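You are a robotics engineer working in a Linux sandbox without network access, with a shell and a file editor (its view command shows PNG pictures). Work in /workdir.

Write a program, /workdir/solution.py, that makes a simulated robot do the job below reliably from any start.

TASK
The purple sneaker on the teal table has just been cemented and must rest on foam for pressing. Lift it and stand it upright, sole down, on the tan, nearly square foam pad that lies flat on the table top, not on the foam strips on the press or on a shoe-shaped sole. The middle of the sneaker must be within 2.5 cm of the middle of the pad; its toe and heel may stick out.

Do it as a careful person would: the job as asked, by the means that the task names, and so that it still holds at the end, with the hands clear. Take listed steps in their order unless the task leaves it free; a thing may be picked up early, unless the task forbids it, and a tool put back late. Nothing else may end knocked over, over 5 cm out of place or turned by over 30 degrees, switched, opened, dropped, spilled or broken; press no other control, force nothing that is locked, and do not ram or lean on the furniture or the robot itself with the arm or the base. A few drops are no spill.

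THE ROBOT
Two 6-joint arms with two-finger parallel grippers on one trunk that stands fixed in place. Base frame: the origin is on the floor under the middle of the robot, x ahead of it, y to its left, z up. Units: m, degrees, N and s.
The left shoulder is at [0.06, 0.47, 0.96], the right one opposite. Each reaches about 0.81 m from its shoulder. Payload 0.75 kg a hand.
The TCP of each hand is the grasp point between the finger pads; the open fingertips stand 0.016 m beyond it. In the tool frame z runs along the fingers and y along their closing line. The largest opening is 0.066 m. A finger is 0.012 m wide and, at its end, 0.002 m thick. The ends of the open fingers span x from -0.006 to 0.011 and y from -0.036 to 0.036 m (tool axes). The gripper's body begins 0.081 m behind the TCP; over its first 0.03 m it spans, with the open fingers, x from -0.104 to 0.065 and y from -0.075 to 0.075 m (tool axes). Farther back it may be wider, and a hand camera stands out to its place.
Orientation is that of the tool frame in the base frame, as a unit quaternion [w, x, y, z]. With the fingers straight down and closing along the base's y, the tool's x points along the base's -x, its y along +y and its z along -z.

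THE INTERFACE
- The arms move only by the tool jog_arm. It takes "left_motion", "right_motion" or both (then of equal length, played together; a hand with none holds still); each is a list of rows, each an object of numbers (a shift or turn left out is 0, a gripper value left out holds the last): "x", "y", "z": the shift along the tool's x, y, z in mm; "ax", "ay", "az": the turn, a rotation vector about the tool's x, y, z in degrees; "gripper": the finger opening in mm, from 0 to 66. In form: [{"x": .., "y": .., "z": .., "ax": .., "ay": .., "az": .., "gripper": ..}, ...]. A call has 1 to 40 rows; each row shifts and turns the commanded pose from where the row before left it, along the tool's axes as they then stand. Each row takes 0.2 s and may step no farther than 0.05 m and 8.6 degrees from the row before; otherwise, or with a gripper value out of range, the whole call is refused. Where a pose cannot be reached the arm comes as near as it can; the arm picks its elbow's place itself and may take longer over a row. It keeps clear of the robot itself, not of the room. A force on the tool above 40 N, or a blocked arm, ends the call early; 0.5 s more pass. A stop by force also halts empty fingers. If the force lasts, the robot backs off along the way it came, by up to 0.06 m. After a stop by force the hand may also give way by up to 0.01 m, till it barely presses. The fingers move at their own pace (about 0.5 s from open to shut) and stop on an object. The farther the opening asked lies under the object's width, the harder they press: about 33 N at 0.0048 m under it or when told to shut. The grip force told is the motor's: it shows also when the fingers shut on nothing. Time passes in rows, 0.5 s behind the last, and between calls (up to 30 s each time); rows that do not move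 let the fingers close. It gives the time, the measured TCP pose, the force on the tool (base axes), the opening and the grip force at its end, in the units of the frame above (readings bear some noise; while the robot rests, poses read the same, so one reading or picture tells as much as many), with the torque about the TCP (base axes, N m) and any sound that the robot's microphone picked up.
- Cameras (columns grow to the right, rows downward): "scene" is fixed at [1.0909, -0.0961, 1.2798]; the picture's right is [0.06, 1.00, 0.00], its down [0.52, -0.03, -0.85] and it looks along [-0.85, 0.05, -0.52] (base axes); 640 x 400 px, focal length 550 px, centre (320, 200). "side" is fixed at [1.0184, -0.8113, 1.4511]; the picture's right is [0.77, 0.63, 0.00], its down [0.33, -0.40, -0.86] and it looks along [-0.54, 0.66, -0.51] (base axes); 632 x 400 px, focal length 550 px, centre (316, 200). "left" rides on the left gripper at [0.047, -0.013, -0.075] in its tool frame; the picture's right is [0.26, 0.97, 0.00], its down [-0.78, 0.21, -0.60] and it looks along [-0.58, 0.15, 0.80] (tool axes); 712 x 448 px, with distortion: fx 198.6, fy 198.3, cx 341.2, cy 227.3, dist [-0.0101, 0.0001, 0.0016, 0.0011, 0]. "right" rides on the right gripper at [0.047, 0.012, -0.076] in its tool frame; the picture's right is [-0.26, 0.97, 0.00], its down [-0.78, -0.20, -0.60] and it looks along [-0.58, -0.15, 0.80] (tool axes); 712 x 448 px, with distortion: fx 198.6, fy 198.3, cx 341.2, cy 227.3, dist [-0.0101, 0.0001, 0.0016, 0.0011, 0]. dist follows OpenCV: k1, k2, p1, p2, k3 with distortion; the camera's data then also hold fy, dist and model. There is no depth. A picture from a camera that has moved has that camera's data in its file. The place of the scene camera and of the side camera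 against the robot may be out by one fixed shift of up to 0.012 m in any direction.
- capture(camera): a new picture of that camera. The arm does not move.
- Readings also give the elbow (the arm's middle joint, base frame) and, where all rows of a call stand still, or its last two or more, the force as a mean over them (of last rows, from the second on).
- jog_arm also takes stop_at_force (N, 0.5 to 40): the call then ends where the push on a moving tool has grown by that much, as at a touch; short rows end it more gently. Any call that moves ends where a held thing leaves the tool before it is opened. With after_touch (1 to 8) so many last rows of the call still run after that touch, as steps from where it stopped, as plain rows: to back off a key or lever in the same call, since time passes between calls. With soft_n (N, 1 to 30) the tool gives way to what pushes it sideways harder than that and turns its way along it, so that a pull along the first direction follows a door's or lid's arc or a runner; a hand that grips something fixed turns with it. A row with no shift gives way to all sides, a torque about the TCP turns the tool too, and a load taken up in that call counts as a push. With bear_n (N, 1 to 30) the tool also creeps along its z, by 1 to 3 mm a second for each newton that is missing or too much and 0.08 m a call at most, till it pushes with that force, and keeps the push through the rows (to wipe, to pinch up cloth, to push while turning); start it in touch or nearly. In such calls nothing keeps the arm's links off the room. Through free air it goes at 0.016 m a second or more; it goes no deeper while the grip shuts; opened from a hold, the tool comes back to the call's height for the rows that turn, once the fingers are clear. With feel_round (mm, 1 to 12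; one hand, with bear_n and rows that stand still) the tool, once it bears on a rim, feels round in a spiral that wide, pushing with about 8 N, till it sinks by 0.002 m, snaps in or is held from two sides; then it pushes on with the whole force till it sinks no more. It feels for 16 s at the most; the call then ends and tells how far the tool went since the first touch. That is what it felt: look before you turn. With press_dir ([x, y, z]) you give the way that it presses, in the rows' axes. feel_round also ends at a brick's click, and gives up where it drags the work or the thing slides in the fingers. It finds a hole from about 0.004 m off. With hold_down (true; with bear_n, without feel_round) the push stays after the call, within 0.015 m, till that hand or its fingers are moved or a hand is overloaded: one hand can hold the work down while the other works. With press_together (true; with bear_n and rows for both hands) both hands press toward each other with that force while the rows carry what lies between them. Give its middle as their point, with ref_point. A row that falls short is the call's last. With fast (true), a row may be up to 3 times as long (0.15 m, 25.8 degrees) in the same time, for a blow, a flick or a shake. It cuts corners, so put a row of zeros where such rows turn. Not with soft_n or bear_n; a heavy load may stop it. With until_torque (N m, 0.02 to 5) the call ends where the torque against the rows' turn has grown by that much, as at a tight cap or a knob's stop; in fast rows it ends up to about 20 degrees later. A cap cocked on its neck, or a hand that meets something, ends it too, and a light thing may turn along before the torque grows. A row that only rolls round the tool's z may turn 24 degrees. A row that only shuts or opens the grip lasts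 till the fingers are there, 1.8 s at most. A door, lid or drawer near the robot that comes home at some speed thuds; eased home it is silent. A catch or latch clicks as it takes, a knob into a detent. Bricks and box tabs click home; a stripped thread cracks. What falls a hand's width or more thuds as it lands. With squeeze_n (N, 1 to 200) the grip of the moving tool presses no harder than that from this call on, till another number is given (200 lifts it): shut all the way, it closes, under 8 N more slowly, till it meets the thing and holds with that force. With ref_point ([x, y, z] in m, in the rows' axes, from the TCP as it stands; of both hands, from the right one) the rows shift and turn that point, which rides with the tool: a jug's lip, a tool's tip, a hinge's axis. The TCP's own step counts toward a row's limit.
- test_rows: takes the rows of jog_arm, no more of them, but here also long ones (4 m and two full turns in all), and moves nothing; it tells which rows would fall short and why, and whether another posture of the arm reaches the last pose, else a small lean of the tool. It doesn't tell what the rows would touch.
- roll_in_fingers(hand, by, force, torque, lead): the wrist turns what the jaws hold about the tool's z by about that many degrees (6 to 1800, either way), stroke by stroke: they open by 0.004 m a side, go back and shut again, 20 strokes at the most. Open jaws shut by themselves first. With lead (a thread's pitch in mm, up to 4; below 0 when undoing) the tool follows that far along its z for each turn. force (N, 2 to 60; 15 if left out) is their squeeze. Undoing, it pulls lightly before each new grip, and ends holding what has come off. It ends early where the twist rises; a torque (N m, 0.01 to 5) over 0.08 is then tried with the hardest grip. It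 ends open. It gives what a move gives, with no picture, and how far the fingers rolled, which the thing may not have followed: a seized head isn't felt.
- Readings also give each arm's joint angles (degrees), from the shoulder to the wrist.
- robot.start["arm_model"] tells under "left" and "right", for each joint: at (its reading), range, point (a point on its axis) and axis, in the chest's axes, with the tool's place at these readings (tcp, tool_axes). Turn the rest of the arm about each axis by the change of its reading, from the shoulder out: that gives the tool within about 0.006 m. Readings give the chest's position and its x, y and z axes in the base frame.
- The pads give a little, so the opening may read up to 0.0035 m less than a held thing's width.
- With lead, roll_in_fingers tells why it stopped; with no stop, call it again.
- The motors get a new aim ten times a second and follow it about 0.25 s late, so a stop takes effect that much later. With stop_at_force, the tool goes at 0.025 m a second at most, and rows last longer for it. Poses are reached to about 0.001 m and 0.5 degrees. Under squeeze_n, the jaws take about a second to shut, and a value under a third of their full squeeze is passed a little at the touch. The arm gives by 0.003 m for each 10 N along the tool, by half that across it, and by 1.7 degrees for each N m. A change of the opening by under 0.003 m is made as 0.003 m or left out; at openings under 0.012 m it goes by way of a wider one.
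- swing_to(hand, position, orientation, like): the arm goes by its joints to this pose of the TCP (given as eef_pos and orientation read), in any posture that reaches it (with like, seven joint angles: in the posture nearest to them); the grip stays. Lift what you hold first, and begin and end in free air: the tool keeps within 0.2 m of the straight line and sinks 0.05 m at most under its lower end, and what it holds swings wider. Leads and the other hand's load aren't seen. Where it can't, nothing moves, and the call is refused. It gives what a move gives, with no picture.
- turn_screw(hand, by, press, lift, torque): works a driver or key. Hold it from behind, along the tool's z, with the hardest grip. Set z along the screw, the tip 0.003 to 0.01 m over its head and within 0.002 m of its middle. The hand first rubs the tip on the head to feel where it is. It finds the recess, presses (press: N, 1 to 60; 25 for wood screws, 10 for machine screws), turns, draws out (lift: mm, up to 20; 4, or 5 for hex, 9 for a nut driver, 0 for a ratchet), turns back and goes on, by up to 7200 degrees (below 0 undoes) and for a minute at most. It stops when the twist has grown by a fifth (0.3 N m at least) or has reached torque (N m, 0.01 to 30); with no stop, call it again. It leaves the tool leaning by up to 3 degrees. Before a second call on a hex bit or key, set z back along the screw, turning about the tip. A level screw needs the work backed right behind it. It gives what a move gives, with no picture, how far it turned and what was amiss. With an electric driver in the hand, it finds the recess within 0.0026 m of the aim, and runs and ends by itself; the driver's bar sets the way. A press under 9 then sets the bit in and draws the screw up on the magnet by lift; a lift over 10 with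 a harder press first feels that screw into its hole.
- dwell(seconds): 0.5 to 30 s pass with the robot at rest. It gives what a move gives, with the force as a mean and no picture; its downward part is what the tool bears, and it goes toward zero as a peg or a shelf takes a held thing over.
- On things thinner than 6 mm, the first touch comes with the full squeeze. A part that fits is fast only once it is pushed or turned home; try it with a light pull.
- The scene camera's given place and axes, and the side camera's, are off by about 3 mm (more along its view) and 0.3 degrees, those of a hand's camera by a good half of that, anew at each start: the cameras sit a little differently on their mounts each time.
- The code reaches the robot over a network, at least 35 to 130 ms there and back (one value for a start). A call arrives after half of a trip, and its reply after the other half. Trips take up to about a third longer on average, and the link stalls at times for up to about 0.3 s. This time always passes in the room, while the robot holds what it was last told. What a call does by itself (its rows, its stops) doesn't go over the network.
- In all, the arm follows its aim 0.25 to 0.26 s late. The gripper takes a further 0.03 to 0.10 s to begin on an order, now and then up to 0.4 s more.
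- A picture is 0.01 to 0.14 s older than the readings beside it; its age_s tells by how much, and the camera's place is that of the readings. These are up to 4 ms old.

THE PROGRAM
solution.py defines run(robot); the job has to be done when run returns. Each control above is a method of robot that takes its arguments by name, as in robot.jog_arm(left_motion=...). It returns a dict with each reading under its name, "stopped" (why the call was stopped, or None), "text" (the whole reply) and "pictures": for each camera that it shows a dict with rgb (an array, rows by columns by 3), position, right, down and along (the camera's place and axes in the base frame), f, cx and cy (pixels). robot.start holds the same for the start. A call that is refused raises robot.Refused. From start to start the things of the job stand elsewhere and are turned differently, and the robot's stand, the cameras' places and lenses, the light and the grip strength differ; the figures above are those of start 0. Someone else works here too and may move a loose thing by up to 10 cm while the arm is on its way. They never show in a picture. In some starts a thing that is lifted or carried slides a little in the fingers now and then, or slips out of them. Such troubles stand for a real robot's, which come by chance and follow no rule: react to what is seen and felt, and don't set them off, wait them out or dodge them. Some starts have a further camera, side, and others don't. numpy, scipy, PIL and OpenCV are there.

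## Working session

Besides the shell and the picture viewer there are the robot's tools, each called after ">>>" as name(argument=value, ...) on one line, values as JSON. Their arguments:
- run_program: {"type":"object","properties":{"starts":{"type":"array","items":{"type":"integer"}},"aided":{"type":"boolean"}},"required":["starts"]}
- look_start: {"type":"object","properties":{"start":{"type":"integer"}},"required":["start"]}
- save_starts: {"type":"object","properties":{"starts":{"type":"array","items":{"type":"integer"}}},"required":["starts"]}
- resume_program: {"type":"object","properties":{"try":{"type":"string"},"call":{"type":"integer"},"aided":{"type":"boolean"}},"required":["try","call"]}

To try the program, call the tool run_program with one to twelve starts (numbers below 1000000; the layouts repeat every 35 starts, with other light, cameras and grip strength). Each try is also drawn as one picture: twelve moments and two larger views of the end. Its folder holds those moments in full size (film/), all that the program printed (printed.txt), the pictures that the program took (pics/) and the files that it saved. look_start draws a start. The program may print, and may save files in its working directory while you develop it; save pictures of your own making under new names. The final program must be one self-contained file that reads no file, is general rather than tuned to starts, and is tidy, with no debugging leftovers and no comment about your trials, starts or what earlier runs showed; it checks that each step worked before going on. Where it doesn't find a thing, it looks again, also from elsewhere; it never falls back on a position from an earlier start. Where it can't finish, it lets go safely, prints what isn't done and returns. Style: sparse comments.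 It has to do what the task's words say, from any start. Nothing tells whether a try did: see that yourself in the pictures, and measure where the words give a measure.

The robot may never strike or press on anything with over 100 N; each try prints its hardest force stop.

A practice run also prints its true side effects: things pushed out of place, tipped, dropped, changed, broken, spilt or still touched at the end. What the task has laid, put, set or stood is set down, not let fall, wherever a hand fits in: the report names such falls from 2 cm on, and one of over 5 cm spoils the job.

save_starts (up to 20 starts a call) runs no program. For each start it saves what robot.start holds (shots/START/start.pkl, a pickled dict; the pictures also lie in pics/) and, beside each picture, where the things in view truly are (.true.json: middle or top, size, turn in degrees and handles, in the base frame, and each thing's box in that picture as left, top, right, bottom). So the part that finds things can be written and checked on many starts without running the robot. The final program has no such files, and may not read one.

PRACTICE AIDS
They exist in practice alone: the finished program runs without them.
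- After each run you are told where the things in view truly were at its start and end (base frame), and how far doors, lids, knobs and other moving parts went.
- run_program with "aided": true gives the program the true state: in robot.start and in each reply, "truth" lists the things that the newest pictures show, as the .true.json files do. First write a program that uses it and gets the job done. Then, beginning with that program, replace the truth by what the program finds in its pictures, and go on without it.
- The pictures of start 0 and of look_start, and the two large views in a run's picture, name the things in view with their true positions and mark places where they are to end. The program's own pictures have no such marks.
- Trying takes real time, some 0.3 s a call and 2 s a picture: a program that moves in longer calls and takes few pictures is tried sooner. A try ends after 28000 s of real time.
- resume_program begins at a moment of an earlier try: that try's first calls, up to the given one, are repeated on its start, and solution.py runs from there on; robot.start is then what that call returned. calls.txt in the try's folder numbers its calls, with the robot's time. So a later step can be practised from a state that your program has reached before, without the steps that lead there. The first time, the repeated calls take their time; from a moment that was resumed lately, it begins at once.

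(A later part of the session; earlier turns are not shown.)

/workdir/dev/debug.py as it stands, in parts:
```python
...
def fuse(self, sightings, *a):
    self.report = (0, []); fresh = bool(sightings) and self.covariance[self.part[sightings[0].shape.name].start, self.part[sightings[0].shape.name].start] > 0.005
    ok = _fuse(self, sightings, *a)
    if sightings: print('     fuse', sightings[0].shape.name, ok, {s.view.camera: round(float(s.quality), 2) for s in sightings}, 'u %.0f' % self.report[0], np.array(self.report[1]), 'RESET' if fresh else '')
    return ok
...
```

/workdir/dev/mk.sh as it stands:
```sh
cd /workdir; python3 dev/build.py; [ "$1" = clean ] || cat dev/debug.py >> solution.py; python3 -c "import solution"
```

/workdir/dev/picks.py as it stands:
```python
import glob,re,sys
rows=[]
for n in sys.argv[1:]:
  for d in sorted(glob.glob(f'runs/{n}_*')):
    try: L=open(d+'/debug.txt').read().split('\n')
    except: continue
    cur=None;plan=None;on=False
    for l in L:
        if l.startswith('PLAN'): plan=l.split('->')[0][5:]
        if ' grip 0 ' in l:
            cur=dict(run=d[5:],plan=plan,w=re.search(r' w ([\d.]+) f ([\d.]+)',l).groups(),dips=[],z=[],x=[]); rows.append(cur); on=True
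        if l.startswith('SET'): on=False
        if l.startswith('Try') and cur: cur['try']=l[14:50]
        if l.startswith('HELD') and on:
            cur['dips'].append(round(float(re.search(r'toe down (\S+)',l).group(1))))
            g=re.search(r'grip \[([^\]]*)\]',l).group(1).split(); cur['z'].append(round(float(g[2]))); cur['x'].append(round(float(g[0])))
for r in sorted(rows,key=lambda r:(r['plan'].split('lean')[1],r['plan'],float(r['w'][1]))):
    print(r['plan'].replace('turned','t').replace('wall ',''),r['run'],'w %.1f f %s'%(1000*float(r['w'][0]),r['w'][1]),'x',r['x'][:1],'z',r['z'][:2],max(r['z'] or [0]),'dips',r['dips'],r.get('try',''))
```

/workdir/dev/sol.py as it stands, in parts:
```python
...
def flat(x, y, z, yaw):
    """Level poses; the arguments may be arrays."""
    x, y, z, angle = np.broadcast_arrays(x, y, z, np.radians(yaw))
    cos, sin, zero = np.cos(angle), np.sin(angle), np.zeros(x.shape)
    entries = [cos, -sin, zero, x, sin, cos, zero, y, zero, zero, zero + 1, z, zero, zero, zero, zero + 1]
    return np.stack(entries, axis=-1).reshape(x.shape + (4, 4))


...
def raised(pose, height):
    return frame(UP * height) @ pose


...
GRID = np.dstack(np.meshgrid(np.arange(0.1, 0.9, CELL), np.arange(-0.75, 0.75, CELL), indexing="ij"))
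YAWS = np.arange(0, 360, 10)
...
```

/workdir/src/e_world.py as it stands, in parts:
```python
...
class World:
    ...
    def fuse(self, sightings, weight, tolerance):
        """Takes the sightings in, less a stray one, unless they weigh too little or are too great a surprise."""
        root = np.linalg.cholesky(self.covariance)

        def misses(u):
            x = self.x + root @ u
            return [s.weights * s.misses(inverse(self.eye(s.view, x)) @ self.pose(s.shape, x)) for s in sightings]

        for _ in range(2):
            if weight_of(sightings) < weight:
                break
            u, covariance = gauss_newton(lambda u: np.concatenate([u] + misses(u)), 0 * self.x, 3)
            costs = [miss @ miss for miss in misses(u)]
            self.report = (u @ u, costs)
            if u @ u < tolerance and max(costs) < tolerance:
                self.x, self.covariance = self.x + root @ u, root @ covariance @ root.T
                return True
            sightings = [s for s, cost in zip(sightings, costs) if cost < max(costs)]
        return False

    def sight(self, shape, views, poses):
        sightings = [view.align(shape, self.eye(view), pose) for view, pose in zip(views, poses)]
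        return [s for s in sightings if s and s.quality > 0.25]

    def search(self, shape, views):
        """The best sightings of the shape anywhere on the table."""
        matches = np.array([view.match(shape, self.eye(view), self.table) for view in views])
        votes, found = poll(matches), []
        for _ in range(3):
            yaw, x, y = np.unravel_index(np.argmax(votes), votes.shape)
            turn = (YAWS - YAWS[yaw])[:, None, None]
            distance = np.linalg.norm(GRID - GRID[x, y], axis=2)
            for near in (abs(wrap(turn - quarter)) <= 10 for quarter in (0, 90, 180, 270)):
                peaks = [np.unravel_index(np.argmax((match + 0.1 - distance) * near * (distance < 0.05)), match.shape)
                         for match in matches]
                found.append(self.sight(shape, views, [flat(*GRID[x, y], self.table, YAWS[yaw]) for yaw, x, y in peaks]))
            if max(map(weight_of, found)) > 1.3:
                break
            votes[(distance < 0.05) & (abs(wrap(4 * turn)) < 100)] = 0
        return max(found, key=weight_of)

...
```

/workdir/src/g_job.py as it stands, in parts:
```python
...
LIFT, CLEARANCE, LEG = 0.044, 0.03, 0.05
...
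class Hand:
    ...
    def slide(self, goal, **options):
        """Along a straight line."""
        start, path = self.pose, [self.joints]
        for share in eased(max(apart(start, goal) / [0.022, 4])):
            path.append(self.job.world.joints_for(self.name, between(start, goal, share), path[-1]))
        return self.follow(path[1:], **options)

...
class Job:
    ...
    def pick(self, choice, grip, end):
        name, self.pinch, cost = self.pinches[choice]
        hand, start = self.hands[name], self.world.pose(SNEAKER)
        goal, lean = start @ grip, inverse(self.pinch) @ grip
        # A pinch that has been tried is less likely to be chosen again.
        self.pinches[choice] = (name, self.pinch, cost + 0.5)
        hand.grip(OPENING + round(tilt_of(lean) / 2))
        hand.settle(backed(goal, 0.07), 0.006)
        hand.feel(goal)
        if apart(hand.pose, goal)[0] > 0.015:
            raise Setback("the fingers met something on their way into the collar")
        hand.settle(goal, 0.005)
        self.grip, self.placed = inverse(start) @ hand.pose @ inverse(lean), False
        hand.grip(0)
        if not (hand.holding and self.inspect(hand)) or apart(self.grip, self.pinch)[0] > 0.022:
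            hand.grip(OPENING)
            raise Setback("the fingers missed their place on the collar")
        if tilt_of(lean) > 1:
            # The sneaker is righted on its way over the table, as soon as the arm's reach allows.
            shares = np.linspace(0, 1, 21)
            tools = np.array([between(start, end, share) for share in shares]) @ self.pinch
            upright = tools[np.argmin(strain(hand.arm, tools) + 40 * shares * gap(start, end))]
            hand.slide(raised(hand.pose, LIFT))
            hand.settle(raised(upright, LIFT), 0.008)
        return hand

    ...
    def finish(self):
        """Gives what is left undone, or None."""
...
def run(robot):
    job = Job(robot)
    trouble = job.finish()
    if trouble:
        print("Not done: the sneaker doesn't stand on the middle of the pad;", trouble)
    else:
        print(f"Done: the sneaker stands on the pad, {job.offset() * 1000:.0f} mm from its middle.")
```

>>> run_program(starts=[0,35,2,70], aided=true)

```text
start 0: the program ran to its end; ended at 147 s after 135 calls; force stops 0; side effects: none; picture: runs/019_start0/film.png
truly, at the start (base frame, m): freshly cemented purple sneaker middle [0.52, -0.165, 0.759], turned 135.0 degrees; foam pad middle [0.307, 0.114, 0.716], turned 86.0 degrees; sponge middle [0.583, 0.265, 0.726]; black rubber sole middle [0.483, 0.427, 0.714], turned -45.0 degrees; index card middle [0.713, 0.147, 0.711], turned -45.0 degrees; hammer middle [0.675, 0.053, 0.724], turned -47.0 degrees
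truly, at the end (base frame, m): freshly cemented purple sneaker middle [0.31, 0.115, 0.771], turned 120.0 degrees; foam pad middle [0.307, 0.115, 0.716], turned 86.0 degrees; black rubber sole middle [0.483, 0.427, 0.714], turned -45.0 degrees; sponge middle [0.583, 0.265, 0.726]; tin lid middle [0.269, 0.552, 0.76], turned -55.0 degrees; cement tin middle [0.269, 0.552, 0.736], turned -55.0 degrees; brown soleless shoe middle [0.552, 0.51, 0.75], turned -44.0 degrees
truly, parts that move: small spray bottle trigger turns from 0 (shut) to 20 (open) degrees: -0 at the start, -0 to -0 on the way, -0 at the end; rear press screw turns from 0 (shut) to 2520 (open) degrees: -0 at the start, -0 to -0 on the way, -0 at the end; rear press beam turns from 0 (shut) to 122 (open) degrees: 122 at the start, 122 to 122 on the way, 122 at the end
PLAN right wall 0.028 turned True lean 11 -> [500. -80.] yaw 105 final False cost 0.2
PLAN right wall 0.028 turned True lean 20 -> [303.7 114.4] yaw 126 final True cost 1.0
PLAN right wall 0.028 turned True lean 20 -> [500. -20.] yaw 104 final False cost 0.0
PLAN right wall 0.028 turned False lean 20 -> [304. 112.] yaw 125 final True cost 1.5
PLAN right wall 0.028 turned False lean 20 -> [304.8 111.5] yaw 118 final True cost 0.0
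Done: the sneaker stands on the pad, 3 mm from its middle.

start 35: the program ran to its end; ended at 93 s after 85 calls; force stops 0; side effects: none; picture: runs/019_start35/film.png
truly, at the start (base frame, m): freshly cemented purple sneaker middle [0.52, -0.165, 0.759], turned 135.0 degrees; foam pad middle [0.307, 0.114, 0.716], turned 86.0 degrees; sponge middle [0.583, 0.265, 0.726]; black rubber sole middle [0.483, 0.427, 0.714], turned -45.0 degrees; index card middle [0.713, 0.147, 0.711], turned -45.0 degrees
truly, at the end (base frame, m): freshly cemented purple sneaker middle [0.308, 0.116, 0.771], turned 130.0 degrees; foam pad middle [0.307, 0.114, 0.716], turned 86.0 degrees; black rubber sole middle [0.483, 0.427, 0.714], turned -45.0 degrees; sponge middle [0.583, 0.265, 0.726]; tin lid middle [0.269, 0.552, 0.76], turned -55.0 degrees; cement tin middle [0.269, 0.552, 0.736], turned -55.0 degrees; brown soleless shoe middle [0.552, 0.51, 0.75], turned -44.0 degrees
truly, parts that move: small spray bottle trigger turns from 0 (shut) to 20 (open) degrees: -0 at the start, -0 to -0 on the way, -0 at the end; rear press beam turns from 0 (shut) to 122 (open) degrees: 122 at the start, 122 to 122 on the way, 122 at the end
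PLAN right wall 0.028 turned True lean 11 -> [500. -80.] yaw 105 final False cost 0.2
PLAN right wall 0.028 turned True lean 20 -> [360.  80.] yaw 120 final False cost 1.8
PLAN right wall 0.028 turned True lean 20 -> [300.6 118.1] yaw 129 final True cost 0.0
Done: the sneaker stands on the pad, 3 mm from its middle.

start 2: the program ran to its end; ended at 78 s after 72 calls; force stops 0; side effects: none; picture: runs/019_start2/film.png
truly, at the start (base frame, m): freshly cemented purple sneaker middle [0.4, -0.02, 0.759], turned 90.0 degrees; foam pad middle [0.346, 0.279, 0.716], turned -174.0 degrees; tin lid middle [0.58, 0.45, 0.76], turned -100.0 degrees; nail brush middle [0.515, 0.555, 0.727], turned 170.0 degrees; cement tin middle [0.58, 0.45, 0.736], turned -100.0 degrees; glue brush middle [0.54, 0.677, 0.802], turned 91.0 degrees; brush pot middle [0.54, 0.65, 0.755], turned 90.0 degrees; sanding block middle [0.625, 0.555, 0.723], turned 90.0 degrees; sponge middle [0.6, 0.025, 0.726]; black rubber sole middle [0.644, 0.21, 0.714], turned -90.0 degrees; brown rubber sole middle [0.731, 0.52, 0.714], turned -90.0 degrees; hammer middle [0.515, -0.19, 0.724], turned -92.0 degrees; index card middle [0.608, -0.15, 0.711], turned -90.0 degrees
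truly, at the end (base frame, m): freshly cemented purple sneaker middle [0.348, 0.284, 0.771], turned 96.0 degrees; foam pad middle [0.346, 0.279, 0.716], turned -174.0 degrees; small spray bottle trigger middle [0.525, -0.521, 0.89], turned to -0.0 degrees (shut 0.0, open 20.0); hammer middle [0.515, -0.19, 0.724], turned -92.0 degrees; ink pad middle [0.54, -0.405, 0.718], turned -90.0 degrees; tin lid middle [0.58, 0.45, 0.76], turned -100.0 degrees; rubber stamp middle [0.605, -0.285, 0.749], turned -180.0 degrees; small spray bottle middle [0.535, -0.55, 0.822], turned -70.0 degrees; cement tin middle [0.58, 0.45, 0.736], turned -100.0 degrees
truly, parts that move: small spray bottle trigger turns from 0 (shut) to 20 (open) degrees: -0 at the start, -0 to -0 on the way, -0 at the end
PLAN left wall 0.028 turned True lean 4 -> [346.8 281.9] yaw 90 final True cost 2.6
PLAN left wall 0.028 turned True lean 4 -> [347.3 281.2] yaw 95 final True cost 0.0
Done: the sneaker stands on the pad, 7 mm from its middle.

start 70: the program ran to its end; ended at 122 s after 116 calls; force stops 0; side effects: none; picture: runs/019_start70/film.png
truly, at the start (base frame, m): freshly cemented purple sneaker middle [0.52, -0.165, 0.759], turned 135.0 degrees; foam pad middle [0.307, 0.114, 0.716], turned 86.0 degrees; sponge middle [0.583, 0.265, 0.726]; index card middle [0.713, 0.147, 0.711], turned -45.0 degrees; black rubber sole middle [0.483, 0.427, 0.714], turned -45.0 degrees; hammer middle [0.675, 0.053, 0.724], turned -47.0 degrees
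truly, at the end (base frame, m): freshly cemented purple sneaker middle [0.309, 0.114, 0.771], turned 123.0 degrees; foam pad middle [0.307, 0.114, 0.716], turned 86.0 degrees; black rubber sole middle [0.483, 0.427, 0.714], turned -45.0 degrees; tin lid middle [0.269, 0.552, 0.76], turned -55.0 degrees; sponge middle [0.583, 0.265, 0.726]; cement tin middle [0.269, 0.552, 0.736], turned -55.0 degrees; brown soleless shoe middle [0.552, 0.51, 0.75], turned -44.0 degrees
truly, parts that move: small spray bottle trigger turns from 0 (shut) to 20 (open) degrees: -0 at the start, -0 to -0 on the way, -0 at the end; rear press beam turns from 0 (shut) to 122 (open) degrees: 122 at the start, 122 to 122 on the way, 122 at the end; rear press screw turns from 0 (shut) to 2520 (open) degrees: -0 at the start, -0 to -0 on the way, -0 at the end
PLAN right wall 0.028 turned True lean 20 -> [500. -60.] yaw 105 final False cost 1.0
PLAN right wall 0.028 turned True lean 20 -> [500. -40.] yaw 107 final False cost 0.0
PLAN right wall 0.028 turned False lean 20 -> [307.3 119. ] yaw 118 final True cost 1.8
PLAN right wall 0.028 turned False lean 20 -> [308.6 118.8] yaw 123 final True cost 0.0
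Done: the sneaker stands on the pad, 2 mm from its middle.
```

```bash
cd /workdir; python3 dev/sum.py 019; python3 dev/picks.py 019; grep -v fuse runs/019_start35/debug.txt | cut -c1-220 | sed -n 1,60p
```

```text
runs/019_start0 looks 22 unseen 0 maxerr pad 5 sn 8 tilt 25 rise 49 stops 3 short 0 grip 33.5 | [] Done d, 3 mm 
runs/019_start2 looks 12 unseen 0 maxerr pad 4 sn 5 tilt 24 rise 50 stops 2 short 0 grip 32.7 | [] Done d, 7 mm 
runs/019_start35 looks 13 unseen 0 maxerr pad 7 sn 11 tilt 26 rise 50 stops 4 short 0 grip 28.2 | [] Done d, 3 mm 
runs/019_start70 looks 19 unseen 0 maxerr pad 6 sn 6 tilt 25 rise 52 stops 2 short 0 grip 32.7 | [] Done d, 2 mm 
right 0.028 t False lean 20  019_start0 w 4.3 f 32.4 x [-35] z [52, 53] 53 dips [0, 0, 0, -1, -1, -4, -5] 
right 0.028 t False lean 20  019_start70 w 4.1 f 33.2 x [-38] z [47, 50] 50 dips [0, -1, 0, -1, 0, 0, 0] 
right 0.028 t True lean 20  019_start35 w 4.1 f 28.2 x [-42] z [51, 48] 53 dips [-2, -3, -3, -3, -3, -3] 
right 0.028 t True lean 20  019_start70 w 4.1 f 32.7 x [-41] z [51, 52] 52 dips [-2, -4, -4] 
right 0.028 t True lean 20  019_start0 w 3.9 f 33.5 x [-40] z [53, 54] 56 dips [-2, -4, -4, -4] 
left 0.028 t True lean 4  019_start2 w 4.7 f 32.7 x [-45] z [54, 54] 55 dips [-3, -4, -3, -2, -1, -2, -2] 
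  t3.0 left rows 12   F [14.0, -6.4, 6.5] w 0.0661 f 0.0  
     swing to [ 330.  270. 1040.] err [-1.1  1.   2.3] 0.7deg
  t5.4 right rows 9   F [12.2, 7.8, 4.5] w 0.0661 f 0.0  
     swing to [ 330. -270. 1040.] err [-0.4 -0.9  0.4] 0.3deg
LOOK [True, True] | pad [300.7 119.2 710.8] yaw 86.5 tilt 0.3 ERR [-6.3  5.2  0.8] 0.5 truetilt 0 | sneaker [ 513.2 -160.9  710.6] yaw 134.9 tilt 0.3 ERR [-7.1  4.1  0.6] -0.1 truetilt 0
PLAN right wall 0.028 turned True lean 11 -> [500. -80.] yaw 105 final False cost 0.2
  t12.2 left rows 9   F [-13.7, 9.5, -4.6] w 0.0661 f 0.0  
     swing to [ 420.  220. 1021.] err [ 2.7 -0.2 -2.5] 0.4deg
  t15.6 right rows 14   F [-13.0, -2.8, 0.6] w 0.0661 f 0.1  
     swing to [ 500. -260.  901.] err [0.  3.4 0.1] 0.4deg
LOOK [True, True] | pad [301.5 119.2 711.2] yaw 86.5 tilt 0.3 ERR [-5.5  5.2  1.2] 0.5 truetilt 0 | sneaker [ 514.4 -161.4  711.4] yaw 134.9 tilt 0.3 ERR [-5.9  3.5  1.4] -0.1 truetilt 0
  t19.3 right rows 6   F [-14.9, -6.2, 4.1] w 0.0661 f 0.0  
     slide to [ 511. -234.  833.] err [ 0.9 -2.1 -0.6] 0.5deg
LOOK [True, True] | pad [300.9 119.2 710.6] yaw 86.4 tilt 0.3 ERR [-6.1  5.2  0.6] 0.4 truetilt 0 | sneaker [ 606.5 -173.6  710.6] yaw 134.8 tilt 0.3 ERR [-5.5  2.2  0.6] -0.2 truetilt 0
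  t23.1 right rows 6   F [0.3, 0.5, -9.3] w 0.0661 f 0.1  
     slide to [ 502. -266.  905.] err [-4.1 -0.8 -6.9] 1.5deg
PLAN right wall 0.028 turned True lean 20 -> [360.  80.] yaw 120 final False cost 1.8
  t25.8 left rows 9   F [17.9, -2.9, 2.5] w 0.0661 f 0.0  
     swing to [ 420.  380. 1021.] err [-3.6 -0.6  0.4] 0.7deg
  t29.4 right rows 15   F [-28.0, -2.5, -2.2] w 0.0661 f 0.0  
     swing to [ 616. -292.  894.] err [3.5 1.3 8.1] 1.2deg
  t30.2 right rows 1   F [3.7, 0.8, 4.3] w 0.0661 f 0.0  
     slide to [ 616. -292.  894.] err [-2.6 -0.5 -3.5] 0.7deg
LOOK [True, True] | pad [300.2 117.8 710.5] yaw 86.5 tilt 0.2 ERR [-6.9  3.9  0.5] 0.5 truetilt 0 | sneaker [ 606.6 -175.   710.9] yaw 134.9 tilt 0.4 ERR [-5.5  0.6  0.9] -0.1 truetilt 0
  t34.0 right rows 6   F [-21.0, -4.8, 3.1] w 0.0661 f 0.1  
     slide to [ 615. -258.  828.] err [2.3 0.4 0.3] 0.5deg
LOOK [True, True] | pad [300.5 117.8 710.6] yaw 86.5 tilt 0.2 ERR [-6.5  3.8  0.6] 0.5 truetilt 0 | sneaker [ 607.3 -174.9  711.1] yaw 134.9 tilt 0.5 ERR [-4.7  0.6  1. ] -0.1 truetilt 0
  t36.9 right rows 1  grip 51 F [-25.7, -4.6, 3.0] w 0.051 f 0.1  
  t37.7 right rows 1   F [-7.6, -2.7, 5.3] w 0.051 f 0.0  
     slide to [ 617. -253.  821.] err [ 4.  -1.2  5.3] 1.0deg
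  t39.5 right rows 6 {'stop_at_force': 15}  F [10.7, 3.3, -2.2] w 0.051 f 0.0 stopped in row 3 (right hand): the force on the tool changed by as much as was asked; the commanded pose now lies on the row's line, as far al
     slide to [ 615. -223.  763.] err [  2.6 -22.9  44.8] 0.7deg
  t40.2 right rows 1   F [-27.5, -6.2, 2.6] w 0.051 f 0.0  
     slide to [ 617. -242.  800.] err [ 4.  -1.8 10.3] 0.7deg
  t42.0 right rows 4 {'stop_at_force': 22}  F [21.1, 3.7, -3.1] w 0.051 f 0.2 stopped in row 2 (right hand): the force on the tool changed by as much as was asked; the commanded pose now lies on the row's line, as far al
     slide to [ 615. -223.  763.] err [  3.1 -14.1  28.2] 0.6deg
  t42.8 right rows 1   F [-25.9, -7.7, 4.3] w 0.051 f 0.0  
     slide to [ 617. -233.  784.] err [ 4.6 -0.4 10.6] 1.1deg
  t45.2 right rows 3 {'stop_at_force': 28}  F [-0.9, -0.2, -1.4] w 0.051 f 0.2 stopped in row 3 (right hand): the force on the tool changed by as much as was asked; the commanded pose now lies on the row's line, as far a
     slide to [ 615. -223.  763.] err [ 1.1 -1.3 -1. ] 0.4deg
  t46.6 right rows 1  grip 0 F [20.9, 4.1, -0.5] w 0.0041 f 28.2  
LOOK held [True, True] | pad [300.6 117.6 710.4] yaw 86.5 tilt 0.2 ERR [-6.5  3.6  0.4] 0.5 truetilt 0 | sneaker [ 612.9 -160.2  728.4] yaw 138.8 tilt 24.9 ERR [-5.4  2.3 -0.1] -1.2 truetilt 26
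HELD 5 right grip [-42.3  28.   50.7] toe down -2.1 roll -24.8 sag 5 low -1 w 0.0041 28.2 TRUE tilt 26 rise 14
  t49.4 right rows 4   F [18.8, 4.4, -11.2] w 0.0038 f 28.1  
     slide to [ 615. -223.  805.] err [ -4.2  -4.1 -12.8] 2.0deg
  t53.4 right rows 17   F [-21.5, -16.5, -0.9] w 0.0038 f 28.0  
     slide to [446. -57. 807.] err [ 6.7  0.5 10.3] 2.5deg
  t54.2 right rows 1   F [-23.8, -18.9, -0.3] w 0.0038 f 27.7  
     slide to [446. -57. 807.] err [-0.6  2.   0.1] 0.4deg
  t56.0 left rows 6   F [-15.2, 6.0, -4.6] w 0.0661 f 0.1  
     swing to [ 420.  298. 1021.] err [ 6.6 -0.8 -6.1] 0.8deg
  t56.9 right rows 1   F [10.2, 7.0, -0.6] w 0.0038 f 27.9  
     slide to [445. -55. 806.] err [-1.7 -2.4 -6.6] 0.5deg
  t57.7 right rows 1   F [-8.4, -6.4, -3.4] w 0.0038 f 27.8  
     slide to [445. -55. 806.] err [-0.5  1.3  2.8] 0.2deg
LOOK held [True, True] | pad [300.6 118.1 710.5] yaw 86.4 tilt 0.2 ERR [-6.5  4.1  0.5] 0.4 truetilt 0 | sneaker [438.8  -0.2 762. ] yaw 128.7 tilt 2.8 ERR [-8.3  0.3  1.9] -1.3 truetilt 3
HELD 6 right grip [-43.1  28.   48.3] toe down -2.7 roll 0.6 sag 4 low 45 w 0.0038 27.8 TRUE tilt 3 rise 50
PLAN right wall 0.028 turned True lean 20 -> [300.6 118.1] yaw 129 final True cost 0.0
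  t60.5 right rows 4   F [25.5, 22.6, -9.4] w 0.0038 f 28.6  
     slide to [407. -22. 803.] err [-0.1 -1.7 -8.1] 0.6deg
```

View /workdir/runs/019_start35/film.png

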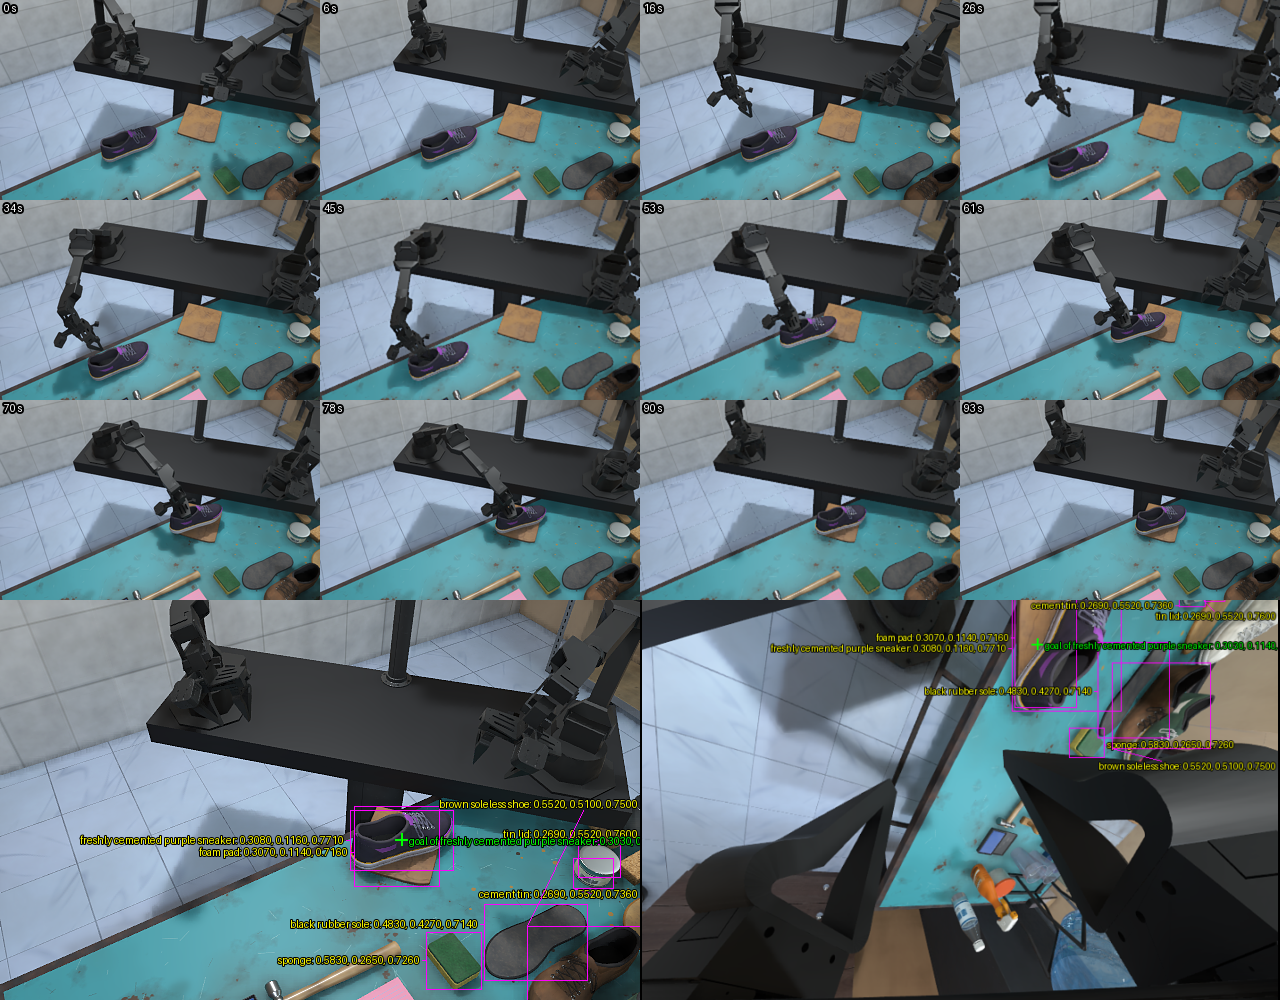

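```bash
cd /workdir; python3 - <<'E'
def sub(f,a,b):
    s=open(f).read(); assert s.count(a)==1,(f,a,s.count(a)); open(f,'w').write(s.replace(a,b))
sub('src/e_world.py','''            self.report = (u @ u, costs)
''','')
sub('src/e_world.py','''                found.append(self.sight(shape, views, [flat(*GRID[x, y], self.table, YAWS[yaw]) for yaw, x, y in peaks]))
''','''                poses = [flat(*GRID[x, y], self.table, YAWS[yaw]) for yaw, x, y in peaks]
                found.append(self.sight(shape, views, poses))
''')
sub('src/g_job.py','''            hand.slide(raised(hand.pose, LIFT))
''','''            hand.slide(raised(hand.pose, CLEARANCE))
''')
sub('src/g_job.py','''    trouble = job.finish()
''','''    try:
        trouble = job.finish()
    except robot.Refused as refusal:
        trouble = f"a hand couldn't be taken clear ({refusal})"
''')
sub('dev/debug.py',"""'u %.0f' % self.report[0], np.array(self.report[1]), """,'')
E
bash dev/mk.sh; awk 'length>120{print FILENAME": "FNR": "length}' src/*.py
```

```text
(no output)
```

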